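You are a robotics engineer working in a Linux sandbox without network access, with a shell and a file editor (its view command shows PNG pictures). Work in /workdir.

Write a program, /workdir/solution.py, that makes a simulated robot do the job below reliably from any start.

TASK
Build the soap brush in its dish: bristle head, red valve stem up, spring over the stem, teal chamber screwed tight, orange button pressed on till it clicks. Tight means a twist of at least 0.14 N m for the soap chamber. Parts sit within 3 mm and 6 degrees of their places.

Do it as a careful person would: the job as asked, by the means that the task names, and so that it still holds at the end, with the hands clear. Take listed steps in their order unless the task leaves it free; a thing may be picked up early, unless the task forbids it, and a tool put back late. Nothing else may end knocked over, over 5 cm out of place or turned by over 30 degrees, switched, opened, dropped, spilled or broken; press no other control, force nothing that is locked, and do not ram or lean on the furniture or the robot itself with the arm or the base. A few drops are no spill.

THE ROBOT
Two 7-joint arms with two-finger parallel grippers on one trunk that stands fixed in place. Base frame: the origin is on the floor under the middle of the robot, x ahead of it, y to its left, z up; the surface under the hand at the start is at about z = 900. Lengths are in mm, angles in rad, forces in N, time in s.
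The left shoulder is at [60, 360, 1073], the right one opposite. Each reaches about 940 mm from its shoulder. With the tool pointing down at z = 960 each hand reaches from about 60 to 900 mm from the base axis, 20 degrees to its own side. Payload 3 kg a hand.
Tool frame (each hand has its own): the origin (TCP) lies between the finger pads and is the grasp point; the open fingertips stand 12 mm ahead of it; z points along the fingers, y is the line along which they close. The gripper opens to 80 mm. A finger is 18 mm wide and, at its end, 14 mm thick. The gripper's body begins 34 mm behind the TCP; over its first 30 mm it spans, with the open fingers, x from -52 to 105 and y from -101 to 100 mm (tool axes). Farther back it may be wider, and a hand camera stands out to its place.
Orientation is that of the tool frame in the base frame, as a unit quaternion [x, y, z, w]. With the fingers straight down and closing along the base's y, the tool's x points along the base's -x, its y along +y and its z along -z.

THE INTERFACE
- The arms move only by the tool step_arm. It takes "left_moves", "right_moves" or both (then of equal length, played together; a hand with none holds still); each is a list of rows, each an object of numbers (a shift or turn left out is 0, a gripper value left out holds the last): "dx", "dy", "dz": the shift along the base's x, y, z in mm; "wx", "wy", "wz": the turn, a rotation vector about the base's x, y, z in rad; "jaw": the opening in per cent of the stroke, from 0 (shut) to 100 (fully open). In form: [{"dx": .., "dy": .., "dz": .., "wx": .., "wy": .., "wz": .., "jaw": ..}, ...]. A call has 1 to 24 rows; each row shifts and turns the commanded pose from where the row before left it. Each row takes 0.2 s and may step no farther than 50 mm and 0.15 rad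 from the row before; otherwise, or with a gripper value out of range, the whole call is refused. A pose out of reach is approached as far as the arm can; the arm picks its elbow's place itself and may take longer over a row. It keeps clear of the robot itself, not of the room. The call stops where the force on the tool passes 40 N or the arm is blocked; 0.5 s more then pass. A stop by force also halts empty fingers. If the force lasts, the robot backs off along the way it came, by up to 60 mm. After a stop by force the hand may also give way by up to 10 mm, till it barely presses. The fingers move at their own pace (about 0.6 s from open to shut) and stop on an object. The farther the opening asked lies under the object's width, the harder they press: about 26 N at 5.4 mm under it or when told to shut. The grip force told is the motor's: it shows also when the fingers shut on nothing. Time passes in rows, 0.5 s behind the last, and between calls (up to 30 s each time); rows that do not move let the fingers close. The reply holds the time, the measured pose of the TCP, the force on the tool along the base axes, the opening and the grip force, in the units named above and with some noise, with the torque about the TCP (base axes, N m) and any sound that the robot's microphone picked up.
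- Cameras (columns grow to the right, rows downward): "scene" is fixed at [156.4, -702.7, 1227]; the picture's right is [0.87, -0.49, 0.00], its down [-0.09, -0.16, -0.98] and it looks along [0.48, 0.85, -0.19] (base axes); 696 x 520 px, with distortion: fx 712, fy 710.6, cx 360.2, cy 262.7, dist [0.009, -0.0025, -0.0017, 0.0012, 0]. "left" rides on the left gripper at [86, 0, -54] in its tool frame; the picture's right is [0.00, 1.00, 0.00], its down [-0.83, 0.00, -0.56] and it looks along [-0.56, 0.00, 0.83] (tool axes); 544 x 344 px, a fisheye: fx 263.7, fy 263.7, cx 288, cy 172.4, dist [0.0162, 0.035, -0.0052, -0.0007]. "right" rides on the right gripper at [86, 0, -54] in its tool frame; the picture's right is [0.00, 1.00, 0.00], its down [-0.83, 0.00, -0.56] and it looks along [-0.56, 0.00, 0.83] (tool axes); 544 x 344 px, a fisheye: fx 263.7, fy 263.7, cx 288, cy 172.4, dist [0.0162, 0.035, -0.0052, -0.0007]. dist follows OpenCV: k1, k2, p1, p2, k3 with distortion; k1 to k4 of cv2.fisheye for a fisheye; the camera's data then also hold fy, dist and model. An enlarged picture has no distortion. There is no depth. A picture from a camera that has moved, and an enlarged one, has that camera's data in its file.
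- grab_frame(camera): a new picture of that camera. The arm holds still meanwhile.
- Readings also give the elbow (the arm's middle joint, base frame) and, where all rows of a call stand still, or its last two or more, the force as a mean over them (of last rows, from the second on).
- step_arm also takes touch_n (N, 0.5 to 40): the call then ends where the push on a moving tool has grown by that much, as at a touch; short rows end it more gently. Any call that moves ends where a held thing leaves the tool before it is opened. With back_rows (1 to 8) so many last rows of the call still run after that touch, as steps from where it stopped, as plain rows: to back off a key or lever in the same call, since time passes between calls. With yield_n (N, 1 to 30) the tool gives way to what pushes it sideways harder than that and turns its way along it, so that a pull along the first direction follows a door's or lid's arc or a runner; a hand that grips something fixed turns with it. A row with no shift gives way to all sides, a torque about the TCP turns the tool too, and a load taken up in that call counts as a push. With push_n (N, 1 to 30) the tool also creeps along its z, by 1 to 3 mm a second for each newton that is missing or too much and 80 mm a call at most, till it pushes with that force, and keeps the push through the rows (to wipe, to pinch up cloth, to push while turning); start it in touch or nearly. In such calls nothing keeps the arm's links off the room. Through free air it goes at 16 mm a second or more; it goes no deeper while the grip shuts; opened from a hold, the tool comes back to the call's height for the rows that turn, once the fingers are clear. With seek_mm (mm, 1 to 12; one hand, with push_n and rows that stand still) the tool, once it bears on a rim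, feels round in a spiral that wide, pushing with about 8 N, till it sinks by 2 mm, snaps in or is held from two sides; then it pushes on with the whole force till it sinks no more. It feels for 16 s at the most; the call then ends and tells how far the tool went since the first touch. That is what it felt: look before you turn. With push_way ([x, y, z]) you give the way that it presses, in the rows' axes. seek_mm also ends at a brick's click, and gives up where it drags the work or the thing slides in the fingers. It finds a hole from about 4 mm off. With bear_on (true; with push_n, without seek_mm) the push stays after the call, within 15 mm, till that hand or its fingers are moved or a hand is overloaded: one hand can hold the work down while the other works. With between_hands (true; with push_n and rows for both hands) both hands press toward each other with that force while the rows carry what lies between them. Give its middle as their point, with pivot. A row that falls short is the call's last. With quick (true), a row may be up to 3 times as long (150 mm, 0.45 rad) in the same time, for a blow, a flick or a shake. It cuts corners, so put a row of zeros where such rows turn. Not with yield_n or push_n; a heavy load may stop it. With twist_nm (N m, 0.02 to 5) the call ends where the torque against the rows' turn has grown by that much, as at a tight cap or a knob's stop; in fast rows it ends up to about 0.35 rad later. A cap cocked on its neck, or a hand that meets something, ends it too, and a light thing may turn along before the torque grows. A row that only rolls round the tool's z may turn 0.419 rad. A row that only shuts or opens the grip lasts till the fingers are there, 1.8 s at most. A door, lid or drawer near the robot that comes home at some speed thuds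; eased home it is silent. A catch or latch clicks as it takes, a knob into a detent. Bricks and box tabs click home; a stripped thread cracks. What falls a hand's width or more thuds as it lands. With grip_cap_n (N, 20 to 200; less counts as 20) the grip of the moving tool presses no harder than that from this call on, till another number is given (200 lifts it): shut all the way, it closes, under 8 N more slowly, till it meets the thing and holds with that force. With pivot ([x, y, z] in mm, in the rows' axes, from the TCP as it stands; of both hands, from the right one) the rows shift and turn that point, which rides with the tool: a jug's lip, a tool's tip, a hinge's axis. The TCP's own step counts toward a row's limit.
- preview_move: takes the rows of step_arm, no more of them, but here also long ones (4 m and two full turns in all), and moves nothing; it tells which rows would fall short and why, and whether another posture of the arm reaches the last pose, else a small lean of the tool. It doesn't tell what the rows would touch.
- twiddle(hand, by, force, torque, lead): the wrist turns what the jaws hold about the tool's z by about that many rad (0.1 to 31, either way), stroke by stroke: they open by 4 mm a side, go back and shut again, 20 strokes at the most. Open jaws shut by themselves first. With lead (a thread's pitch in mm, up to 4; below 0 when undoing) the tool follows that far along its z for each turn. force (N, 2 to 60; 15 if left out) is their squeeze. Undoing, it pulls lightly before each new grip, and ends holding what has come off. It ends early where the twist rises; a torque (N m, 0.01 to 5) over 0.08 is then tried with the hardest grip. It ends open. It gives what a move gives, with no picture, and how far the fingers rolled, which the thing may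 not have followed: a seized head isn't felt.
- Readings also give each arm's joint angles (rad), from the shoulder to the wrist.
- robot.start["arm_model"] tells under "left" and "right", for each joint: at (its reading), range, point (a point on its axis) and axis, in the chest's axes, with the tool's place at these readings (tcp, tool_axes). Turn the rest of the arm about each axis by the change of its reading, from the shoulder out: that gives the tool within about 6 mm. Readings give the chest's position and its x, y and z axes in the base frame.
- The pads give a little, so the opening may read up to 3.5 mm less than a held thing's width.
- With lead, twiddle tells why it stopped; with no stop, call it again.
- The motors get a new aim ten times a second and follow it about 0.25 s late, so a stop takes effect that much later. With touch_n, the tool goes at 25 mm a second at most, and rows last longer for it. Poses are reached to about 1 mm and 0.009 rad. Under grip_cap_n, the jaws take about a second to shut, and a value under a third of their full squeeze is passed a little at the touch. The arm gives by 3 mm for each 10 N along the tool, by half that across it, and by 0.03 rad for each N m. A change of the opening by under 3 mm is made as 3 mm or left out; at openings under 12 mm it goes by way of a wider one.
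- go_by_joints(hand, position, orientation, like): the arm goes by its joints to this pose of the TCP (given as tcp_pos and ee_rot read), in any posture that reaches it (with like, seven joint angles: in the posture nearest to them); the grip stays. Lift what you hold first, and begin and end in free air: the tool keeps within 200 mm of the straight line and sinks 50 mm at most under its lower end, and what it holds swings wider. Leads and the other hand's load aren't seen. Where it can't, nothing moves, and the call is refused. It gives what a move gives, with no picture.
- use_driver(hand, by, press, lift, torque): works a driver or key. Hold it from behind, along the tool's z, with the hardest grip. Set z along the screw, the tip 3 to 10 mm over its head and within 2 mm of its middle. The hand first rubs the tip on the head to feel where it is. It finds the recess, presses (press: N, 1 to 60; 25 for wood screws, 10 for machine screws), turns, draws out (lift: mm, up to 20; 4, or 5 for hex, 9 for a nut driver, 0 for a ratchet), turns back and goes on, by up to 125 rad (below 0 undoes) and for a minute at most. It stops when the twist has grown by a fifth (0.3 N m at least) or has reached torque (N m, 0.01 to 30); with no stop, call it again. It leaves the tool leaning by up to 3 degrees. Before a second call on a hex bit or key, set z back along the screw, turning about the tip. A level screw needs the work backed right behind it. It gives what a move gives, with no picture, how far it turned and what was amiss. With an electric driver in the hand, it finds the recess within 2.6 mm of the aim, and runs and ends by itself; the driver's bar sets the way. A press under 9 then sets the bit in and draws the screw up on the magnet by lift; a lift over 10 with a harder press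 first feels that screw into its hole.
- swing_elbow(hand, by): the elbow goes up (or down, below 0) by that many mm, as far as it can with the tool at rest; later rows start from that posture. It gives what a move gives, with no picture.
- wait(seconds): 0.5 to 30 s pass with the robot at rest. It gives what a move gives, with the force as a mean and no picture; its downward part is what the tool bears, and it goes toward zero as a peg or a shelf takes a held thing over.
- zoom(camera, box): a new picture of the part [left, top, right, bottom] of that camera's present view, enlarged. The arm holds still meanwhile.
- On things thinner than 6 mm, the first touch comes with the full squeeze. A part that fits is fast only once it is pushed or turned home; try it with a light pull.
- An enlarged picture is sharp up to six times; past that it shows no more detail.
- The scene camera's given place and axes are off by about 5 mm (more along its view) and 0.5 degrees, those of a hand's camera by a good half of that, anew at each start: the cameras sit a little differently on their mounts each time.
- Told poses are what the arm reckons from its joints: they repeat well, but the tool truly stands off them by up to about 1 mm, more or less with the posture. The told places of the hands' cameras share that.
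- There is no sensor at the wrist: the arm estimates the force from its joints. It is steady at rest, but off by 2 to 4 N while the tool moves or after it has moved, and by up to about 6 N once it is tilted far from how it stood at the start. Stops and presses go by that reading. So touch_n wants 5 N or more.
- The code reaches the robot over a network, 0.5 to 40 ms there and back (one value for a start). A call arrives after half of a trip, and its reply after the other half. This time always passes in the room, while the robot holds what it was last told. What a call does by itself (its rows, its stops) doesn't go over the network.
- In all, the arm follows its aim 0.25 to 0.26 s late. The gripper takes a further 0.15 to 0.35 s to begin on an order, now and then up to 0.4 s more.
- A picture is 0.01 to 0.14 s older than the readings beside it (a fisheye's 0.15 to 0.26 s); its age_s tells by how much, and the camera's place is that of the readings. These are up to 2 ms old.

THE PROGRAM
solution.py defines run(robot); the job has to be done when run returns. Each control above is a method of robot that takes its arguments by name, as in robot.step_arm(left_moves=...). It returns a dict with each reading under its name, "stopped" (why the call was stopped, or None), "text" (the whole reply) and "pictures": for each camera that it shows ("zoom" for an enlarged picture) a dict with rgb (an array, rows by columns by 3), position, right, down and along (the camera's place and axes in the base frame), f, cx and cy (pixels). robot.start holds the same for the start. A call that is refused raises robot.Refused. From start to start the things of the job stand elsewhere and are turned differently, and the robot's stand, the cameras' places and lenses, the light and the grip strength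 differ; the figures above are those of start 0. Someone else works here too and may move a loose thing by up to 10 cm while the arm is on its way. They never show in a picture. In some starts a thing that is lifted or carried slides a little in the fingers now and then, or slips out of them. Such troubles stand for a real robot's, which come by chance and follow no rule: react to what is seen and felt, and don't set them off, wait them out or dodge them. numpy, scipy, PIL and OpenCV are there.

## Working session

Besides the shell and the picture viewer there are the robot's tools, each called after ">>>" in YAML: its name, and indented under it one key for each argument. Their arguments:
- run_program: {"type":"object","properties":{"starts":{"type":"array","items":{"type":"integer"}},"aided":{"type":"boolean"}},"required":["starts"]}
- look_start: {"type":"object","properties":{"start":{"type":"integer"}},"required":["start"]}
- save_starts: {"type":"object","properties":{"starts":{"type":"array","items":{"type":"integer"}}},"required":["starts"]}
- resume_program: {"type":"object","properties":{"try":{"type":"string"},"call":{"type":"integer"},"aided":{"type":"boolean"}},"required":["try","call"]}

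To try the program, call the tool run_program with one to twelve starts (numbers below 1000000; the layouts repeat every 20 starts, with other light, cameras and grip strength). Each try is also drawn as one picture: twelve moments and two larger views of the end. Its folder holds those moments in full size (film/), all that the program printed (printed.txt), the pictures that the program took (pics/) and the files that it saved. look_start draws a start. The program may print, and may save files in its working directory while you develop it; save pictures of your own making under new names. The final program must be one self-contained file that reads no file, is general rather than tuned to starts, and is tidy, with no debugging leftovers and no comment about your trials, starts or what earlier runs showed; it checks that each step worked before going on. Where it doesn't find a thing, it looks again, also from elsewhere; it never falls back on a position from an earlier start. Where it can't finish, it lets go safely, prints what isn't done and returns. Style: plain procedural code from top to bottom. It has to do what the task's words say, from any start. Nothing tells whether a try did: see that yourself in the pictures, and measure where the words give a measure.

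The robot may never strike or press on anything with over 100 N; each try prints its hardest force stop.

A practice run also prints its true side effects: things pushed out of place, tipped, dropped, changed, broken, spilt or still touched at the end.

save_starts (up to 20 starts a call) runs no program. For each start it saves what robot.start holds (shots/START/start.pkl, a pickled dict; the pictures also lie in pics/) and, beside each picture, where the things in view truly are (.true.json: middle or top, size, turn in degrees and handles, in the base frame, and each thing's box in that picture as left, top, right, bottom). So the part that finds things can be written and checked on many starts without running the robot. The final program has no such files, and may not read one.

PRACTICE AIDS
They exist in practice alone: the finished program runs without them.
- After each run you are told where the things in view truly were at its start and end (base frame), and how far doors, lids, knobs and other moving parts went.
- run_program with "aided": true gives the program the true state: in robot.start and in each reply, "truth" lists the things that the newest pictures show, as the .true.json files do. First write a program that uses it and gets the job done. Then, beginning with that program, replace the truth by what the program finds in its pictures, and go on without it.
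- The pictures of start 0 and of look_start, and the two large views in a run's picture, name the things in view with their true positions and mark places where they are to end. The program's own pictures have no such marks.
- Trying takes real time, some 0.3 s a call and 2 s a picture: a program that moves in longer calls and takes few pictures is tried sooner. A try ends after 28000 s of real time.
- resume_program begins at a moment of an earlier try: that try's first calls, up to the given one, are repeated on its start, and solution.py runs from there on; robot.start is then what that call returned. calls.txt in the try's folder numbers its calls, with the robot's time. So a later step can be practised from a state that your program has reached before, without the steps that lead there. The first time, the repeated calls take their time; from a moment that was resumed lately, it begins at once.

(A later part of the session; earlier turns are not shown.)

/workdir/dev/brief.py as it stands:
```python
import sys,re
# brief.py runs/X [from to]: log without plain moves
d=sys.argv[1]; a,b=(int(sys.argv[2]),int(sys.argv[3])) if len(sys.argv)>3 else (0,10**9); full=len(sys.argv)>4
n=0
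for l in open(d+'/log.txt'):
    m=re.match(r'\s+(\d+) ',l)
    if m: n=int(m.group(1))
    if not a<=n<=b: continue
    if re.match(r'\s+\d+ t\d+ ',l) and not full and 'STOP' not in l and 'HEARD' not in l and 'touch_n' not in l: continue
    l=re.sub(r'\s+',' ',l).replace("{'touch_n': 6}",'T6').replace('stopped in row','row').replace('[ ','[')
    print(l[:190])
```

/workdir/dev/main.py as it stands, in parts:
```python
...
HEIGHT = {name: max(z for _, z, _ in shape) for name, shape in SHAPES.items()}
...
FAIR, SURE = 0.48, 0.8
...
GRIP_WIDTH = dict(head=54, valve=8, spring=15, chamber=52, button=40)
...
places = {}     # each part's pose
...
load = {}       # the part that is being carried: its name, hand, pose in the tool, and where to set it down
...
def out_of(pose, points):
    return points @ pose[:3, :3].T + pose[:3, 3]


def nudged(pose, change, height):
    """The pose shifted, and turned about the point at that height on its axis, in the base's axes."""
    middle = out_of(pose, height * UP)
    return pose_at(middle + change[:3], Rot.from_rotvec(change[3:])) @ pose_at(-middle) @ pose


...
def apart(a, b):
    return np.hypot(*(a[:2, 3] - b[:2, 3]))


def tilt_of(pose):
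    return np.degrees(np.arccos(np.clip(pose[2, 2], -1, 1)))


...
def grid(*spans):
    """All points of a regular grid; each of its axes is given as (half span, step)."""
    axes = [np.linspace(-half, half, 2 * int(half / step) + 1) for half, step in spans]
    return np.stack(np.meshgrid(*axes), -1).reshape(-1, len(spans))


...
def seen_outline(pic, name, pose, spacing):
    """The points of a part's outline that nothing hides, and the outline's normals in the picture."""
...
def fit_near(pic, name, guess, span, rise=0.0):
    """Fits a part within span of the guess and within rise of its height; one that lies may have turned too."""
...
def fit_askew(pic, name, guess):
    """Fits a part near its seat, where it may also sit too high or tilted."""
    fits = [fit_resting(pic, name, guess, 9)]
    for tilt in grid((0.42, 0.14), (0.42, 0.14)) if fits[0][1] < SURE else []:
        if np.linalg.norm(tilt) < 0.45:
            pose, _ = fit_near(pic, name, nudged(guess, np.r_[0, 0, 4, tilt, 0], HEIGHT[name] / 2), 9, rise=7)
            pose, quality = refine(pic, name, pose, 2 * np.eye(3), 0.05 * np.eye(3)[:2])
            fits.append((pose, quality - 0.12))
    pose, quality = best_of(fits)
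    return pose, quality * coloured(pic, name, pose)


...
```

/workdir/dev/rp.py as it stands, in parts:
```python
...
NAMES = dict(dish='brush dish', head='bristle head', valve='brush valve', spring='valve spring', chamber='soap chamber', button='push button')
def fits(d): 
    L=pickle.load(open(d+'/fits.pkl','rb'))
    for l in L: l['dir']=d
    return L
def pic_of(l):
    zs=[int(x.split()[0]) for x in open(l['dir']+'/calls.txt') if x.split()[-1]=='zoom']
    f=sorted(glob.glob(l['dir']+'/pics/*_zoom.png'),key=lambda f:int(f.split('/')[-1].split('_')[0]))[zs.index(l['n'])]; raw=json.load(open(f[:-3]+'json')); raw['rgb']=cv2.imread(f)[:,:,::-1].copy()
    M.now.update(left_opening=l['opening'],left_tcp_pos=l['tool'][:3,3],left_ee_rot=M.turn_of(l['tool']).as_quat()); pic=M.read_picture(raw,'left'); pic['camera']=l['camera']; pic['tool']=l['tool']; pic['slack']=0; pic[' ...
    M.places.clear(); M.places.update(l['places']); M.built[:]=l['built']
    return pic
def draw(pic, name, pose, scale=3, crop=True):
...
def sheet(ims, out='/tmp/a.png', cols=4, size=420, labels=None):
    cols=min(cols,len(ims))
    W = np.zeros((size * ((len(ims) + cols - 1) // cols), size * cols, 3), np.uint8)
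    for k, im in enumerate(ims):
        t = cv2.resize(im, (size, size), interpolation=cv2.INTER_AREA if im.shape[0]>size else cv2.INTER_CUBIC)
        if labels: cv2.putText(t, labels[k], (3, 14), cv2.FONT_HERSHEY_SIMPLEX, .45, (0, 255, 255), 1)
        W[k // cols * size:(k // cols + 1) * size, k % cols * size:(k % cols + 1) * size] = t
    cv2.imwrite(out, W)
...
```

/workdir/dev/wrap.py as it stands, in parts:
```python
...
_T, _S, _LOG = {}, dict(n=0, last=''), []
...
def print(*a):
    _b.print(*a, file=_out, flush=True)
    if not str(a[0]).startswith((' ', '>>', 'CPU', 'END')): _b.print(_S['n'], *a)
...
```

View /tmp/a.png

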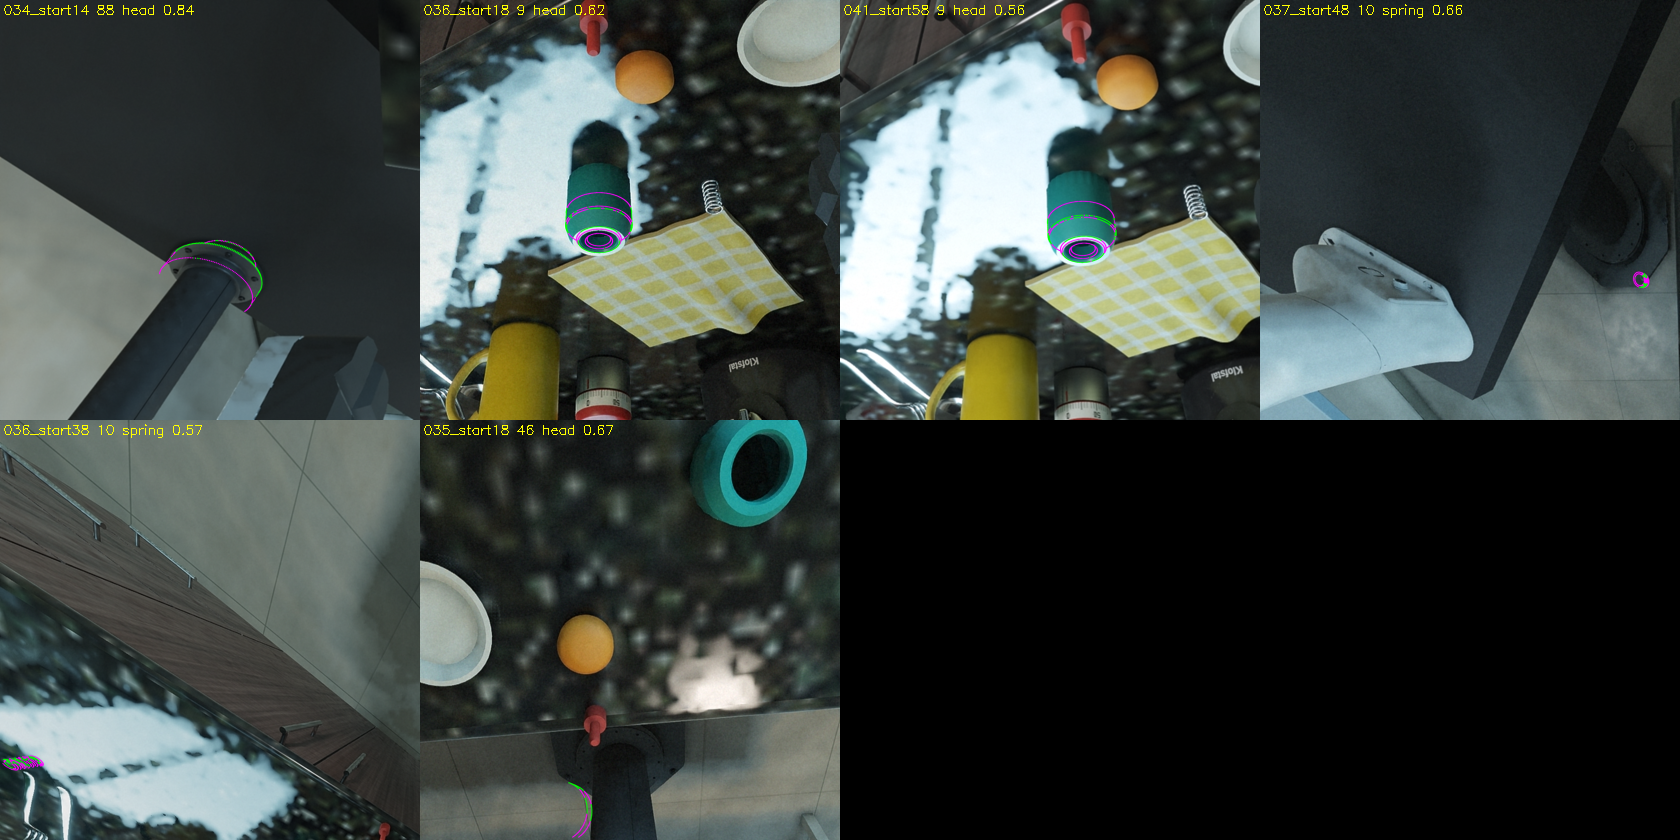

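```bash
cd /workdir && cat > dev/drop2.py <<'E'


# ---- dev harness: lets go of chosen parts just over their seats
import zlib as _zlib
class _Dropper:
    def __init__(s, r):
        s.r, s.start, s.Refused = r, r.start, r.Refused
        s.rng = np.random.default_rng(_zlib.crc32(r.start['pictures']['scene']['rgb'].tobytes()) + __SEED__)
        s.plan = {n: 1 for n in __DROPS__}
    def __getattr__(s, n): return getattr(s.r, n)
    def step_arm(s, **k):
        name = load.get('name'); key = str(load.get('hand')) + '_moves'
        if name in s.plan and key in k and 'touch_n' in k and apart(places[name], places['dish']) < 10:
            s.plan.pop(name)
            a = s.rng.uniform(0, 6.28); d = s.rng.uniform(0, __OFF__)
            s.r.step_arm(**{key: [dict(dx=d * np.cos(a), dy=d * np.sin(a)), {}, {}]})
            s.r.step_arm(**{key: [dict(dz=-2)] * dict(head=6, valve=6, spring=7, chamber=17, button=4)[name]}, touch_n=6)
            s.r.step_arm(**{key: [dict(jaw=min((GRIP_WIDTH[name] + 18) / 0.8, 100))]})
            s.r.step_arm(**{key: [dict(dz=30)] * 2 + [{}]})
            r = s.r.step_arm(**{key: [dict(jaw=0)]}); _S['n'] += 4
            r['stopped'] = 'DROP'
            print('harness drop', name, round(d, 1))
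            return r
        return s.r.step_arm(**k)
_run2 = run
def run(robot): _run2(_Dropper(robot))
E
cat > dev/mk2.sh <<'E'
#!/bin/bash
# mk2.sh "['valve']" OFFSET SEED -> lets go of parts just over their seats
cd /workdir; cat dev/main.py dev/wrap.py > solution.py
sed "s/__DROPS__/$1/; s/__OFF__/$2/; s/__SEED__/${3:-0}/" dev/drop2.py >> solution.py
E
chmod +x dev/mk2.sh; dev/mk2.sh "['head','valve','spring','chamber','button']" 6 0
```

```text
(no output)
```

>>> run_program:
  starts: [71,62,3,16]
  aided: true

```text
start 71: the program ran to its end; ended at 771 s after 793 calls; force stops 0; side effects: none; picture: runs/043_start71/film.png
truly, at the start (base frame, mm): brush dish middle [418.0, 19.0, 908.0], turned 50.0 degrees; bristle head middle [303.0, 54.0, 923.0], turned 92.0 degrees; brush valve middle [526.0, -166.0, 922.0], turned 89.0 degrees; valve spring middle [586.0, -80.0, 912.0], turned -124.0 degrees; soap chamber middle [485.0, -61.0, 926.0], turned -129.0 degrees; push button middle [545.0, 37.0, 912.0], turned -155.0 degrees; kitchen scale tare button middle [584.0, 118.0, 919.0], slid to -0.0 (shut 0.0, open 2.0); kitchen scale middle [601.0, 219.0, 909.0], turned -42.0 degrees; knob middle [750.0, 424.0, 1175.0], turned -45.0 degrees; blender speed dial middle [861.0, 111.0, 985.0], turned to 0.0 degrees (shut 0.0, open 120.0); blender jug middle [944.0, 159.0, 1153.0], turned -45.0 degrees; milk jug middle [799.0, 269.0, 950.0], turned -135.0 degrees; dish cloth middle [755.0, 16.0, 904.0], its own corners [[621.0, 16.0, 903.0], [755.0, -118.0, 904.0], [886.0, 18.0, 903.0], [755.0, 146.0, 903.0]], 100% lying open; kitchen roll middle [750.0, 424.0, 1024.0], turned -45.0 degrees; blender middle [926.0, 177.0, 975.0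], turned -45.0 degrees; kitchen roll stand middle [750.0, 424.0, 1037.0], turned -45.0 degrees
truly, at the end (base frame, mm): brush dish middle [418.0, 19.0, 908.0], turned 50.0 degrees; bristle head middle [418.0, 16.0, 928.0], turned 100.0 degrees; brush valve middle [409.0, 19.0, 964.0], turned 90.0 degrees; valve spring middle [586.0, -80.0, 912.0], turned -124.0 degrees; soap chamber middle [485.0, -61.0, 926.0], turned -129.0 degrees; push button middle [545.0, 37.0, 912.0], turned -155.0 degrees; kitchen scale tare button middle [584.0, 118.0, 919.0], slid to -0.0 (shut 0.0, open 2.0); kitchen scale middle [601.0, 219.0, 909.0], turned -42.0 degrees
truly, parts that move: kitchen scale tare button slides from 0 (shut) to 2 (open) mm: -0 at the start, -0 to -0 on the way, -0 at the end; blender speed dial turns from 0 (shut) to 120 (open) degrees: 0 at the start, 0 to 0 on the way, 0 at the end
44 harness drop head 0.2
45 Trouble: the head slipped out of the fingers.
63 harness drop valve 3.3
64 Trouble: the valve slipped out of the fingers.
147 Trouble: the valve is not where it was seen.
229 Trouble: the valve is not where it was seen.
312 Trouble: the valve is not where it was seen.
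391 Trouble: cannot see the valve.
469 Trouble: no hand can get at the valve.
550 Trouble: the valve is not where it was seen.
632 Trouble: the valve is not where it was seen.
711 Trouble: cannot see the valve.
792 Trouble: the valve is not where it was seen.
792 Not done: valve not in place, spring not in place, chamber not in place, button not in place, chamber not tight, button not clicked.

start 62: the program ran to its end; ended at 1154 s after 368 calls; force stops 0; side effects: none; picture: runs/043_start62/film.png
truly, at the start (base frame, mm): brush dish middle [692.0, 137.0, 908.0], turned -71.0 degrees; bristle head middle [704.0, 0.0, 923.0], turned -30.0 degrees; brush valve middle [597.0, 73.0, 922.0], turned -56.0 degrees; valve spring middle [631.0, 19.0, 912.0], turned -157.0 degrees; soap chamber middle [683.0, -107.0, 926.0], turned -115.0 degrees; push button middle [808.0, -56.0, 912.0], turned -1.0 degrees
truly, at the end (base frame, mm): brush dish middle [692.0, 137.0, 908.0], turned -71.0 degrees; bristle head middle [692.0, 138.0, 928.0], turned 7.0 degrees; brush valve middle [692.0, 138.0, 961.0], turned -56.0 degrees; valve spring middle [695.0, 144.0, 987.0], turned -90.0 degrees; soap chamber middle [683.0, -107.0, 926.0], turned -115.0 degrees; push button middle [808.0, -56.0, 912.0], turned -1.0 degrees; kitchen scale tare button middle [897.0, 70.0, 919.0], slid to -0.0 (shut 0.0, open 2.0); kitchen scale middle [980.0, 130.0, 909.0], turned -87.0 degrees; dish cloth middle [945.0, -123.0, 904.0], its own corners [[850.0, -28.0, 903.0], [851.0, -217.0, 904.0], [1039.0, -214.0, 903.0], [1037.0, -31.0, 903.0]], 100% lying open
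truly, parts that move: kitchen scale tare button slides from 0 (shut) to 2 (open) mm: -0 at the start, -0 to -0 on the way, -0 at the end; blender speed dial turns from 0 (shut) to 120 (open) degrees: 0 at the start, 0 to 0 on the way, 0 at the end; dial turns from 0 (shut) to 355 (open) degrees: 0 at the start, 0 to 0 on the way, 0 at the end; left crockery cupboard door turns from 0 (shut) to 100 (open) degrees: 0 at the start, 0 to 0 on the way, 0 at the end
37 Trouble: the head slipped out of the fingers.
55 Trouble: the head has to be laid down anew.
88 harness drop head 0.7
89 Trouble: the head slipped out of the fingers.
109 harness drop valve 2.1
110 Trouble: the valve slipped out of the fingers.
147 harness drop spring 4.1
148 Trouble: the spring slipped out of the fingers.
170 Trouble: the spring is not where it was seen.
184 Trouble: the spring is not where it was seen.
198 Trouble: the spring is not where it was seen.
272 Trouble: the spring is not where it was seen.
307 Trouble: the spring is not where it was seen.
367 Trouble: the spring is not where it was seen.
367 Not done: spring not in place, chamber not in place, button not in place, chamber not tight, button not clicked.

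start 3: the program ran to its end; ended at 277 s after 201 calls; force stops 0; side effects: none; picture: runs/043_start3/film.png
truly, at the start (base frame, mm): brush dish middle [448.0, 20.0, 908.0], turned -54.0 degrees; bristle head middle [614.0, -90.0, 923.0], turned -88.0 degrees; brush valve middle [493.0, 190.0, 922.0], turned -67.0 degrees; valve spring middle [575.0, -18.0, 912.0], turned 74.0 degrees; soap chamber middle [514.0, -62.0, 926.0], turned 52.0 degrees; push button middle [542.0, 126.0, 912.0], turned 45.0 degrees; knob middle [785.0, 460.0, 1175.0], turned -45.0 degrees; kitchen scale middle [636.0, 255.0, 909.0], turned -42.0 degrees; kitchen scale tare button middle [620.0, 154.0, 919.0], slid to -0.0 (shut 0.0, open 2.0); kitchen roll middle [785.0, 460.0, 1024.0], turned -45.0 degrees; blender lid middle [962.0, 212.0, 1262.0], turned -45.0 degrees; dish cloth middle [790.0, 51.0, 904.0], its own corners [[656.0, 51.0, 903.0], [790.0, -82.0, 904.0], [922.0, 53.0, 903.0], [790.0, 181.0, 903.0]], 100% lying open; milk jug middle [834.0, 304.0, 950.0], turned -135.0 degrees; blender jug middle [979.0, 194.0, 1153.0], turned -45.0 degrees; blender speed dial middle [896.0, 147.0, 985.0], turned to 0.0 degrees (shut 0.0, open 120.0); mug of coffee middle [937.0, -103.0, 947.0], turned -75.0 degrees
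truly, at the end (base frame, mm): brush dish middle [449.0, 20.0, 908.0], turned -56.0 degrees; bristle head middle [449.0, 21.0, 928.0], turned -114.0 degrees; brush valve middle [449.0, 21.0, 961.0], turned -121.0 degrees; valve spring middle [449.0, 22.0, 969.0], turned 45.0 degrees; soap chamber middle [449.0, 21.0, 965.0], turned -19.0 degrees; push button middle [449.0, 21.0, 997.0], turned 1.0 degrees; kitchen scale tare button middle [620.0, 154.0, 919.0], slid to -0.0 (shut 0.0, open 2.0); kitchen scale middle [636.0, 255.0, 909.0], turned -42.0 degrees; knob middle [785.0, 460.0, 1175.0], turned -45.0 degrees; dish cloth middle [790.0, 51.0, 904.0], its own corners [[656.0, 51.0, 903.0], [790.0, -82.0, 904.0], [922.0, 53.0, 903.0], [790.0, 181.0, 903.0]], 100% lying open
truly, parts that move: kitchen scale tare button slides from 0 (shut) to 2 (open) mm: -0 at the start, -0 to -0 on the way, -0 at the end; blender speed dial turns from 0 (shut) to 120 (open) degrees: 0 at the start, 0 to 0 on the way, 0 at the end; dial turns from 0 (shut) to 355 (open) degrees: 0 at the start, 0 to 0 on the way, 0 at the end; left crockery cupboard door turns from 0 (shut) to 100 (open) degrees: 0 at the start, 0 to 0 on the way, 0 at the end
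43 harness drop head 2.8
44 Trouble: the head slipped out of the fingers.
62 harness drop valve 0.1
63 Trouble: the valve slipped out of the fingers.
88 harness drop spring 3.1
89 Trouble: the spring slipped out of the fingers.
112 harness drop chamber 3.0
113 Trouble: the chamber slipped out of the fingers.
182 harness drop button 2.0
183 Trouble: the button slipped out of the fingers.
200 The brush is built.

start 16: the program ran to its end; ended at 317 s after 217 calls; force stops 0; side effects: none; picture: runs/043_start16/film.png
truly, at the start (base frame, mm): brush dish middle [409.0, 26.0, 908.0], turned -45.0 degrees; bristle head middle [471.0, -148.0, 923.0], turned -158.0 degrees; brush valve middle [450.0, 83.0, 922.0], turned -120.0 degrees; valve spring middle [550.0, -72.0, 912.0], turned 83.0 degrees; soap chamber middle [577.0, -10.0, 926.0], turned 70.0 degrees; push button middle [468.0, -39.0, 912.0], turned -80.0 degrees; knob middle [749.0, 425.0, 1175.0], turned -45.0 degrees; kitchen scale middle [601.0, 219.0, 909.0], turned -42.0 degrees; kitchen scale tare button middle [584.0, 119.0, 919.0], slid to -0.0 (shut 0.0, open 2.0); kitchen roll middle [749.0, 425.0, 1024.0], turned -45.0 degrees; dish cloth middle [755.0, 16.0, 904.0], its own corners [[621.0, 16.0, 903.0], [755.0, -117.0, 904.0], [886.0, 18.0, 903.0], [754.0, 146.0, 903.0]], 100% lying open; mug of coffee middle [902.0, -138.0, 947.0], turned -75.0 degrees; milk jug middle [799.0, 269.0, 950.0], turned -135.0 degrees; kitchen roll stand middle [749.0, 425.0, 1037.0], turned -45.0 degrees
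truly, at the end (base frame, mm): brush dish middle [410.0, 27.0, 908.0], turned -46.0 degrees; bristle head middle [410.0, 26.0, 928.0], turned -178.0 degrees; brush valve middle [410.0, 26.0, 961.0], turned 158.0 degrees; valve spring middle [409.0, 27.0, 969.0], turned 60.0 degrees; soap chamber middle [410.0, 26.0, 965.0], turned 133.0 degrees; push button middle [410.0, 26.0, 997.0], turned -161.0 degrees; kitchen scale tare button middle [584.0, 119.0, 919.0], slid to -0.0 (shut 0.0, open 2.0); kitchen scale middle [601.0, 219.0, 909.0], turned -42.0 degrees; knob middle [749.0, 425.0, 1175.0], turned -45.0 degrees; kitchen roll middle [749.0, 425.0, 1024.0], turned -45.0 degrees; dish cloth middle [755.0, 16.0, 904.0], its own corners [[621.0, 16.0, 903.0], [755.0, -117.0, 904.0], [886.0, 18.0, 903.0], [754.0, 146.0, 903.0]], 100% lying open
truly, parts that move: kitchen scale tare button slides from 0 (shut) to 2 (open) mm: -0 at the start, -0 to -0 on the way, -0 at the end; blender speed dial turns from 0 (shut) to 120 (open) degrees: 0 at the start, 0 to 0 on the way, 0 at the end; dial turns from 0 (shut) to 355 (open) degrees: 0 at the start, 0 to 0 on the way, 0 at the end
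29 harness drop head 1.3
30 Trouble: the head slipped out of the fingers.
48 harness drop valve 3.7
49 Trouble: the valve slipped out of the fingers.
88 harness drop spring 1.3
89 Trouble: the spring slipped out of the fingers.
110 harness drop chamber 4.8
111 Trouble: the chamber slipped out of the fingers.
198 harness drop button 1.3
199 Trouble: the button slipped out of the fingers.
216 The brush is built.
```

```bash
cd /workdir && python3 dev/brief.py runs/043_start71 58 72 full | cut -c1-200; python3 dev/brief.py runs/043_start62 144 175 full | cut -c1-200; python3 dev/brief.py runs/043_start16 44 75 full | cut -c1-200;  python3 dev/brief.py runs/043_start16 108 135 full | cut -c1-200
```

```text
 58 fit_held valve q0.82 [418.4 16.2 973.3 t0.6] true [418 17 973-1017 t1] held [-0.2 -0.2 34.8] guess [-0.2 0. 34.8] 0.0s 
 58 fit_near head q0.84 [417.9 15.7 905.0 t0.0] true [418 16 905-951 t0] 0.1s 
 59 t70 l n3 [417.8 16.3 995.7] yaw-44 lean0.8 o7.3 F[0.7 1.4 -0.9] Tz0.16 
harness drop valve 3.3 
 64 t76 l n9 T6 [420.9 15.1 1043.8] yaw-44 lean0.6 o0.0 F[1.2 1.1 -2.8] Tz-0.08 STOP DROP 
Trouble: the valve slipped out of the fingers. 
>> free_hands 
 65 t77 l n1 [420.9 15.1 1043.8] yaw-44 lean0.6 o13.9 F[1.3 1. -2.8] Tz-0.1 
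>> review 
 66 t79 l n4 [417.9 19. 1000. ] yaw-44 lean0.2 o13.9 F[1.4 2.9 -0.4] Tz0.1 
 67 fit_resting dish q1.01 [418.0 18.7 900.0 t0.0] true [418 19 900-916 t0] 0.1s 
 68 fit_askew valve q0.19 [416.3 20.2 939.0 t0.0] true [409 19 940-989 t35] 0.7s 
 69 t83 l n13 [418.3 19.2 1000.1] yaw-124 lean0.4 o13.9 F[-0.3 -0.7 -2.1] Tz0.13 
 70 fit_askew valve q0.23 [422.3 21.2 939.0 t0.0] true [409 19 940-989 t35] 0.7s 
 71 t88 l n19 [417.8 19.1 1000. ] yaw8 lean0.5 o13.9 F[1.9 1.8 -1.9] Tz0.1 
 72 fit_askew valve q0.18 [411.9 15.8 939.0 t0.0] true [409 19 940-989 t35] 0.7s 
 148 t249 l n14 T6 [693.4 141.9 1062.1] yaw-20 lean0.2 o0.0 F[-1. -2.5 0.3] Tz0.04 STOP DROP 
Trouble: the spring slipped out of the fingers. 
>> free_hands 
 149 t250 l n1 [693.4 141.9 1062.1] yaw-20 lean0.2 o14.1 F[-0.9 -2.5 0.3] Tz0.03 
>> review 
 150 t251 l n4 [693.2 137.8 1014.5] yaw-19 lean0.2 o14.1 F[-1.9 -0.9 1. ] Tz0.1 
 151 fit_resting dish q1.17 [692.8 137.2 900.0 t0.0] true [692 137 900-916 t0] 0.1s 
 152 fit_askew spring q0.39 [705.8 139.4 961.4 t24.1] true [695 144 971-1002 t36] 3.4s 
 153 t258 l n13 [693.1 137.9 1014.1] yaw-99 lean0.2 o14.1 F[-2.1 -1.5 2.1] Tz0.11 
 154 fit_askew spring q0.41 [695.3 128.4 959.9 t24.0] true [695 144 971-1002 t37] 3.4s 
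 155 t265 l n19 [693.2 137.3 1013.7] yaw32 lean0.0 o14.1 F[-0.6 -0.1 0.1] Tz0.11 
 156 fit_askew spring q0.29 [697.5 142.4 968.6 t24.2] true [695 144 971-1002 t37] 3.6s 
 157 fit_askew head q0.91 [692.2 138.2 905.0 t0.0] true [692 138 905-951 t0] 0.1s 
 158 fit_askew valve q0.95 [692.0 138.4 939.0 t0.0] true [692 138 939-983 t0] 0.1s 
>> search 
 159 t270 l n1 [693.2 137.3 1013.7] yaw32 lean0.0 o79.8 F[-0.7 -0.1 0.2] Tz0.09 
 160 t273 l n9 [589.2 178.5 1140.3] yaw-19 lean0.3 o79.8 F[-0.5 -0.2 1.2] Tz0.12 
 161 spot spring q0.76 [776.6 122.0 907.2 t90.1] true [695 144 971-1002 t37] 7.6s 
 167 spot spring q0.83 [775.4 121.3 907.2 t90.1] true [695 144 971-1002 t37] 4.1s 
>> pick spring 
 168 t309 l n19 [778.3 122.1 1012.2] yaw-152 lean5.8 o79.8 F[-1.2 -1.3 2.7] Tz0.08 
 169 t311 l n1 [778.3 122.1 1012.5] yaw-152 lean5.8 o23.7 F[-1.2 -1.3 2.8] Tz0.07 
 170 fit_resting spring q0.00 [783.1 130.4 907.3 t90.1] true [695 144 971-1002 t37] 0.5s 
Trouble: the spring is not where it was seen. 
>> free_hands 
>> review 
 171 t316 l n19 [692.8 137.3 1014.5] yaw-20 lean0.4 o23.7 F[-0.4 -2.8 1.2] Tz0.14 
 172 fit_resting dish q1.19 [692.8 137.5 900.0 t0.0] true [692 137 900-916 t0] 0.1s 
 173 fit_askew spring q0.40 [705.1 139.7 962.6 t24.5] true [695 144 971-1002 t37] 3.2s 
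 174 t322 l n12 [693. 137.5 1014.5] yaw-100 lean0.3 o23.7 F[-0.6 0.7 0.8] Tz0.02 
 175 fit_askew spring q0.41 [689.3 131.4 953.6 t24.1] true [695 144 971-1002 t37] 3.3s 
 44 t58 r n3 [409.9 25.9 996. ] yaw48 lean0.1 o7.2 F[0.9 1.7 -0.4] Tz0.11 
harness drop valve 3.7 
 49 t65 r n9 T6 [409.3 29.9 1043.6] yaw48 lean0.1 o0.0 F[-0.1 0.2 -1. ] Tz-0.2 STOP DROP 
Trouble: the valve slipped out of the fingers. 
>> free_hands 
 50 t66 r n1 [409.3 29.9 1043.6] yaw48 lean0.1 o13.9 F[0. 0.2 -1. ] Tz-0.18 
>> review 
 51 t67 r n4 [408.7 26.2 1000. ] yaw48 lean0.1 o13.9 F[-0.7 0.4 -0.4] Tz0.07 
 52 fit_resting dish q1.16 [409.0 26.2 900.0 t0.0] true [409 26 900-916 t0] 0.1s 
 53 fit_askew valve q1.17 [409.7 19.1 944.5 t25.2] true [410 19 940-990 t25] 0.7s 
 54 fit_askew head q1.06 [410.0 26.0 905.0 t0.0] true [410 26 905-951 t0] 0.1s 
>> pick valve 
 55 t70 r n3 [409.2 25.7 1013.1] yaw48 lean0.1 o13.9 F[-1. 1.2 -0.9] Tz-0.23 
 56 t72 r n8 [409.6 13.8 1013.2] yaw85 lean17.0 o13.9 F[-0.3 1.7 -1.1] Tz0.1 
 57 t73 r n1 [409.6 13.8 1013.2] yaw84 lean17.0 o28.1 F[-0.3 1.8 -1. ] Tz0.08 
 58 fit_resting valve q1.21 [409.6 19.6 944.5 t25.2] true [410 19 940-990 t25] 0.0s 
 59 t74 r n3 [408.8 14.6 1013.2] yaw85 lean17.0 o28.1 F[0.1 1.2 -1.5] Tz0.1 
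 60 t77 r n8 T6 [408.8 13.8 977. ] yaw85 lean17.0 o28.1 F[-0.6 1.8 -0.4] Tz-0.08 
 61 t78 r n1 [408.9 13.8 977.1] yaw84 lean17.2 o7.2 F[-0.6 2.1 -0.9] Tz0.03 
>> put valve 
 62 t79 r n4 [409.1 13.4 1036. ] yaw84 lean17.2 o7.2 F[-0.7 1.4 -0.1] Tz-0.03 
 63 t81 r n8 [410.2 26.2 1035.7] yaw48 lean7.9 o7.2 F[0.3 0.7 -1.1] Tz-0.04 
 64 fit_held valve q1.00 [410.3 26.0 1000.2 t0.3] true [410 26 1001-1045 t0] held [-4.8 -0.2 35.2] guess [-4.9 0. 35.7] 0.0s 
 64 fit_near head q0.99 [408.4 26.6 905.0 t0.0] true [408 26 905-951 t0] 0.1s 
 65 t83 r n4 [408.3 26.7 996.7] yaw48 lean7.8 o7.2 F[0.2 0.8 -0.3] Tz0.11 
 66 t85 r n9 T6 [408.6 27.2 973.9] yaw48 lean7.8 o7.2 F[0.5 -0.3 1.5] Tz0.21 STOP row 9 (right 
 67 t86 r n1 [408.5 27.2 973.9] yaw48 lean7.8 o28.3 F[0.2 -0.3 0.8] Tz0.21 
 68 t88 r n4 [407.8 26.7 1010.1] yaw48 lean7.8 o28.3 F[-0.2 0.4 -1.2] Tz-0.01 
 69 fit_askew valve q1.08 [408.3 26.2 939.0 t0.0] true [409 27 939-983 t0] 0.0s 
>> pick spring 
 70 t89 r n3 [408.1 26.9 1012.5] yaw48 lean7.8 o28.3 F[-0.8 -0.2 -1.9] Tz-0.06 
 71 t92 r n9 [562.1 -66.2 1012.8] yaw45 lean0.3 o28.3 F[0.3 1. -0.2] Tz-0.07 
 72 t93 r n1 [562.1 -66.2 1012.8] yaw45 lean0.3 o24.2 F[0.4 1.2 -0.2] Tz-0.07 
 73 fit_resting spring q1.12 [549.7 -71.4 900.0 t0.0] true [550 -72 900-924 t0] 0.1s 
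 74 t96 r n10 [549.3 -70.5 1011.8] yaw105 lean0.4 o24.2 F[-0.3 0.9 0.1] Tz-0.21 
 75 fit_resting spring q1.19 [549.5 -71.3 900.0 t0.0] true [550 -72 900-924 t0] 0.1s 
 111 t147 r n18 T6 [403.2 27.2 1049.8] yaw48 lean0.5 o0.0 F[-0.7 0.6 -0.9] Tz-0.01 STOP DROP 
Trouble: the chamber slipped out of the fingers. 
>> free_hands 
 112 t148 r n1 [403.2 27.2 1049.8] yaw48 lean0.5 o13.9 F[-0.7 0.6 -0.9] Tz-0.03 
>> review 
 113 t149 r n4 [408.8 26.1 1014. ] yaw48 lean0.2 o13.9 F[-0.3 1.3 2.4] Tz0.25 
 114 fit_resting dish q1.00 [409.0 26.1 900.0 t0.0] true [409 26 900-916 t0] 0.1s 
 115 fit_askew chamber q0.19 [404.8 31.2 936.8 t24.4] true [395 23 935-1007 t20] 1.8s 
 116 t154 r n12 [409.2 26. 1014.2] yaw128 lean0.2 o13.9 F[-0.1 -0.7 2. ] Tz0.09 
 117 fit_askew chamber q0.13 [398.1 19.9 945.0 t0.0] true [395 17 937-1004 t22] 1.8s 
 118 t160 r n19 [409.2 25.8 1013.6] yaw-4 lean0.2 o13.9 F[0. 0.1 1.1] Tz0.0 
 119 fit_askew chamber q0.81 [396.5 25.9 946.2 t19.9] true [396 26 935-1007 t19] 1.9s 
 120 fit_askew head q0.91 [408.1 26.5 905.0 t0.0] true [408 26 905-951 t0] 0.1s 
>> pick chamber 
 121 t164 r n3 [409.3 25.5 1030.3] yaw-4 lean0.1 o13.9 F[-0.6 0.4 -1. ] Tz0.06 
 122 t166 r n5 [395.7 26.2 1030.4] yaw2 lean22.3 o13.9 F[-0.9 0. -1.8] Tz-0.12 
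 123 t167 r n1 [395.6 25.8 1030.2] yaw2 lean22.3 o72.0 F[-1.2 1.2 -0.6] Tz0.06 
 124 fit_resting chamber q0.73 [397.3 25.9 946.2 t19.9] true [396 26 935-1007 t19] 0.2s 
 125 t168 r n3 [395.6 25.8 1030.3] yaw2 lean22.3 o72.0 F[-1.2 1.2 -0.6] Tz0.05 
 126 t171 r n12 T6 [395.9 26.1 973.6] yaw2 lean22.3 o72.0 F[-0.7 1.3 -0.2] Tz-0.03 
 127 t173 r n1 [395.9 26.1 973.7] yaw2 lean22.3 o51.4 F[-0.7 1.2 -0.2] Tz-0.02 
>> put chamber 
 128 t174 r n5 [395.8 25.8 1052. ] yaw2 lean22.3 o51.4 F[-1.9 1.3 -0.4] Tz-0.15 
 129 t177 r n9 [407.7 26.3 1051.7] yaw48 lean2.6 o51.4 F[-0.1 1.8 -1.2] Tz-0.03 
 130 fit_held chamber q0.69 [408.0 26.3 1022.8 t0.2] true [408 26 1022-1076 t1] held [1. -0.2 28.9] guess [1. 0. 29.3] 0.1s 
 130 fit_near head q1.00 [408.2 26.7 905.0 t0.0] true [408 26 905-951 t0] 0.1s 
 131 t178 r n3 [408. 26.9 1021.9] yaw48 lean2.6 o51.4 F[-0.3 0.1 0.4] Tz0.02 
 132 t182 r n17 T6 [408.1 27.3 973.9] yaw48 lean2.7 o51.4 F[-0.7 1.2 0.8] Tz0.05 STOP row 17 (right 
 133 t184 r n1 [408. 27.3 973.9] yaw48 lean2.7 o72.5 F[-0.9 1.2 0.2] Tz0.05 
 134 t185 r n4 [407.6 26.7 1025.3] yaw48 lean2.8 o72.5 F[-0.3 0.6 -1.1] Tz-0.13 
```

```bash
cd /workdir && python3 - <<'E'
s=open('dev/main.py').read()
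a='''    for tilt in grid((0.42, 0.14), (0.42, 0.14)) if fits[0][1] < SURE else []:
        if np.linalg.norm(tilt) < 0.45:
            pose, _ = fit_near(pic, name, nudged(guess, np.r_[0, 0, 4, tilt, 0], HEIGHT[name] / 2), 9, rise=7)
'''
b='''    for tilt in grid((0.7, 0.139), (0.7, 0.139)) if fits[0][1] < SURE else []:
        if np.linalg.norm(tilt) < 0.73:
            start = nudged(guess, np.r_[0, 0, 3 + 12 * np.linalg.norm(tilt), tilt, 0], 0)
            pose, _ = fit_near(pic, name, start, 11, rise=8)
'''
assert s.count(a)==1
open('dev/main.py','w').write(s.replace(a,b))
E
cat > dev/askstat.py <<'E'
import sys,time; sys.path.insert(0,'dev')
from rp import *
lim=int(sys.argv[1])
for d in sys.argv[2:]:
    k=0
    for l in fits(d):
        if l['f']!='fit_askew': continue
        name=l['name']; t=l['truth'].get(NAMES[name])
        if t and t['tilt']<4 and l['q']>0.6: continue
        k+=1
        if k>lim: break
        pic=pic_of(l); t0=time.time()
        p,q=M.fit_askew(pic,name,l['args'][0])
        mid=M.out_of(p,M.HEIGHT[name]/2*M.UP)
        print(d[5:],l['n'],name,'old q%.2f'%l['q'],'new q%.2f'%q,'err',(mid-t['centre']).round(1) if t else None,'tilt %.0f/%s'%(M.tilt_of(p),t and t['tilt']),'%.1fs'%(time.time()-t0),flush=True)
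E
python3 dev/askstat.py 7 runs/043_*
```

```text
043_start16 53 valve old q1.17 new q1.16 err [-0.3  0.1 -0.6] tilt 25/25 7.5s
043_start16 115 chamber old q0.19 new q0.94 err [-0.2 -0.1 -0.3] tilt 20/20 16.9s
043_start16 117 chamber old q0.13 new q1.08 err [-0.4  0.1 -0.7] tilt 22/22 14.5s
043_start16 119 chamber old q0.81 new q0.94 err [ 0.1 -0.  -0.4] tilt 19/19 13.7s
043_start3 93 spring old q0.41 new q0.87 err [ 2.3  3.  -5.2] tilt 33/31 35.2s
043_start3 187 button old q0.82 new q1.13 err [-0.1 -0.3  0.2] tilt 5/5 7.7s
043_start3 190 button old q0.95 new q0.95 err [-0.6 -0.9 -0.8] tilt 4/5 0.1s
043_start62 41 head old q0.09 new q0.21 err [-123.3  115.6   17.2] tilt 16/180 18.5s
043_start62 43 head old q0.06 new q0.16 err [-102.6  133.4   16. ] tilt 18/180 19.4s
043_start62 45 head old q0.10 new q0.19 err [-122.9  106.5   17.2] tilt 16/180 15.8s
043_start62 65 head old q0.06 new q0.22 err [-32.4 140.   12.4] tilt 16/92 15.8s
043_start62 67 head old q0.06 new q0.20 err [-11.3 159.4  12.3] tilt 16/92 14.8s
043_start62 69 head old q0.09 new q0.19 err [-31.8 131.3  13.7] tilt 16/92 16.7s
043_start62 114 valve old q0.37 new q1.18 err [0.5 0.1 0.1] tilt 26/26 5.2s
043_start71 68 valve old q0.19 new q0.84 err [ 0.8 -0.6 -0.3] tilt 34/35 5.9s
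043_start71 70 valve old q0.23 new q0.73 err [0.4 0.2 0.7] tilt 34/35 6.8s
043_start71 72 valve old q0.18 new q0.60 err [ 0.8 -0.1 -0.3] tilt 34/35 5.6s
043_start71 150 valve old q0.24 new q0.84 err [ 0.9 -0.7 -0.3] tilt 34/35 7.3s
043_start71 152 valve old q0.23 new q0.93 err [ 0.2 -0.2  0.3] tilt 35/35 6.7s
043_start71 154 valve old q0.18 new q0.74 err [ 1.   0.  -0.3] tilt 34/35 5.6s
043_start71 232 valve old q0.24 new q0.79 err [ 1.  -0.6 -0.1] tilt 34/35 5.5s
```

```bash
cd /workdir && (OMP_NUM_THREADS=1 timeout 560 python3 dev/askstat.py 2 runs/042_* runs/041_* runs/037_* > /tmp/ask1.txt 2>&1 &  OMP_NUM_THREADS=1 timeout 560 python3 dev/askstat.py 3 runs/035_* runs/034_* runs/031_* > /tmp/ask2.txt 2>&1; wait); cat /tmp/ask1.txt /tmp/ask2.txt; dev/mk2.sh "['head','valve','spring','chamber','button']" 6 0
```

```text
042_start60 57 spring old q0.00 new q0.49 err [  8.5 153.6  53.6] tilt 34/0 39.4s
042_start62 164 button old q0.00 new q1.13 err [ 0.2  0.8 -0. ] tilt 0/0 0.2s
042_start63 73 chamber old q0.00 new q0.25 err [-44.4  61.5  50.1] tilt 42/0 15.3s
042_start65 62 spring old q0.00 new q0.00 err [-79.1  33.   55. ] tilt 39/0 46.2s
042_start65 93 chamber old q0.12 new q0.24 err [ 15.2 -14.3  62.6] tilt 41/0 16.1s
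042_start68 135 button old q0.00 new q0.00 err [ 136.  -188.4   85.8] tilt 0/0 6.7s
042_start70 68 spring old q0.00 new q0.56 err [-187.4   45.5   61.4] tilt 38/0 40.1s
042_start71 83 chamber old q0.07 new q0.12 err [-1.6 -0.6 66.1] tilt 26/0 13.7s
042_start71 126 chamber old q0.00 new q0.11 err [-1.6 -0.1 67.1] tilt 26/0 13.0s
041_start50 32 head old q0.10 new q0.16 err [ -32.7 -191.6   18.6] tilt 17/0 17.7s
041_start57 80 chamber old q0.00 new q0.00 err [-174.2   50.1   45. ] tilt 0/0 19.1s
041_start59 117 button old q0.00 new q0.00 err [-92.3 168.8  85.8] tilt 0/0 8.0s
037_start44 62 spring old q0.00 new q0.62 err [-158.1  -50.8   57.1] tilt 36/0 45.1s
037_start49 29 head old q0.06 new q0.15 err [-100.1  -58.6   16.1] tilt 16/0 21.9s
035_start14 27 head old q0.12 new q0.17 err [ 139.5 -271.2    9.4] tilt 29/92 20.2s
035_start14 49 head old q0.12 new q0.18 err [ 135.4 -264.2   12.1] tilt 29/180 21.3s
035_start14 66 head old q0.09 new q0.18 err [ 125.  -266.2    6.7] tilt 34/92 22.5s
035_start18 70 head old q0.10 new q0.17 err [-118.4 -118.3   10.9] tilt 33/0 23.6s
035_start18 108 head old q0.10 new q0.17 err [675.9 463.4 909.8] tilt 33/0 24.0s
035_start18 170 head old q0.10 new q0.17 err [675.7 463.4 911. ] tilt 32/0 21.1s
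035_start9 32 head old q0.05 new q0.20 err [ -78.1 -104.3   16.4] tilt 17/0 24.0s
035_start9 49 head old q0.07 new q0.22 err [ -16.4 -109.    13.3] tilt 16/92 21.7s
035_start9 86 valve old q0.00 new q0.00 err [  -9.  -106.3   39. ] tilt 0/0 7.0s
034_start14 28 head old q0.11 new q0.18 err [ 180.5 -260.2    7.6] tilt 34/129 17.6s
034_start14 53 head old q0.07 new q0.20 err [ 129.6 -243.4   17.1] tilt 17/180 20.1s
034_start14 63 head old q0.10 new q0.17 err [ 136.9 -269.6   11. ] tilt 35/180 25.2s
034_start5 31 head old q0.12 new q0.17 err [-220.4  119.5    7.3] tilt 33/129 24.2s
034_start5 47 head old q0.12 new q0.16 err [-221.4   91.3    8.9] tilt 23/129 24.1s
034_start5 63 head old q0.13 new q0.18 err [-224.1   53.8    5.6] tilt 33/129 18.6s
031_start22 127 button old q0.00 new q0.00 err [-111.   118.9   83.2] tilt 2/0 8.5s
031_start28 27 head old q0.10 new q0.18 err [ 190.3 -239.4   11.7] tilt 25/0 19.1s
031_start28 43 head old q0.08 new q0.18 err [ 188.5 -239.5   12.8] tilt 25/0 16.8s
031_start28 72 valve old q0.00 new q0.00 err [ 74.8 -82.   69.3] tilt 40/90 5.5s
031_start29 70 chamber old q0.00 new q0.00 err [ 28.6 144.3  47. ] tilt 40/90 17.2s
031_start29 96 chamber old q0.00 new q0.00 err [ 47.2 122.1  52.5] tilt 32/90 19.2s
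031_start29 122 chamber old q0.00 new q0.00 err [ 58.2 115.7  58.1] tilt 39/90 21.0s
031_start38 38 head old q0.11 new q0.16 err [-134.8  -13.6    9. ] tilt 35/0 19.9s
031_start38 79 spring old q0.00 new q0.33 err [-143.5  137.9   65.8] tilt 35/0 33.9s
031_start38 92 spring old q0.00 new q0.35 err [-143.5  137.8   66.3] tilt 35/0 33.5s
```

```bash
cd /workdir && cat > dev/ask2.py <<'E'
import sys,time,pickle; sys.path.insert(0,'dev')
from rp import *
ims=[];lab=[]
for a in sys.argv[2:]:
    d,n=a.split(':')
    l=[l for l in fits('runs/'+d) if l['f']=='fit_askew' and l['n']==int(n)][0]
    name=l['name']; pic=pic_of(l); t=l['truth'].get(NAMES[name]); t0=time.time()
    p,q=M.fit_askew(pic,name,l['args'][0])
    mid=M.out_of(p,M.HEIGHT[name]/2*M.UP)
    print(a,name,'q%.2f'%q,'err',(mid-t['centre']).round(1),'tilt %.0f/%s'%(M.tilt_of(p),t['tilt']),'pts',len(M.seen_outline(pic,name,p,1.0)[0]),'from seat',(mid-l['args'][0][:3,3]).round(),'%.1fs'%(time.time()-t0),flush=True)
    ims.append(draw(pic,name,p)); lab.append(a+' %.2f'%q)
sheet(ims,out=sys.argv[1],labels=lab)
E
(OMP_NUM_THREADS=1 python3 dev/ask2.py /tmp/a.png 042_start60:57 042_start70:68 037_start44:62 043_start3:93 & OMP_NUM_THREADS=1 python3 dev/ask2.py /tmp/b.png 043_start62:152 043_start62:154 043_start62:156 043_start62:173; wait); python3 -c "
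import cv2,numpy as np
cv2.imwrite('/tmp/a.png',np.vstack([cv2.imread('/tmp/a.png'),cv2.imread('/tmp/b.png')]))"
```

```text
042_start60:57 spring q0.49 err [  8.5 153.6  53.6] tilt 34/0 pts 258 from seat [-11.   4.   9.] 38.3s
043_start62:152 spring q1.09 err [ 0.5  0.6 -0.6] tilt 36/36 pts 300 from seat [ 4.  6. 29.] 38.9s
042_start70:68 spring q0.56 err [-187.4   45.5   61.4] tilt 38/0 pts 190 from seat [-11.  14.  16.] 39.5s
043_start62:154 spring q0.79 err [-1.  -4.3 -6.8] tilt 36/37 pts 287 from seat [ 2.  1. 23.] 39.1s
037_start44:62 spring q0.62 err [-158.1  -50.8   57.1] tilt 36/0 pts 180 from seat [-11.  10.  12.] 34.8s
043_start62:156 spring q0.62 err [-16.2 -14.1 -15. ] tilt 35/37 pts 184 from seat [-13.  -9.  15.] 36.1s
043_start3:93 spring q0.87 err [ 2.3  3.  -5.2] tilt 33/31 pts 272 from seat [ 6. -1. 25.] 41.7s
043_start62:173 spring q1.07 err [ 0.6  0.7 -0.5] tilt 36/37 pts 315 from seat [ 4.  6. 29.] 40.5s
```

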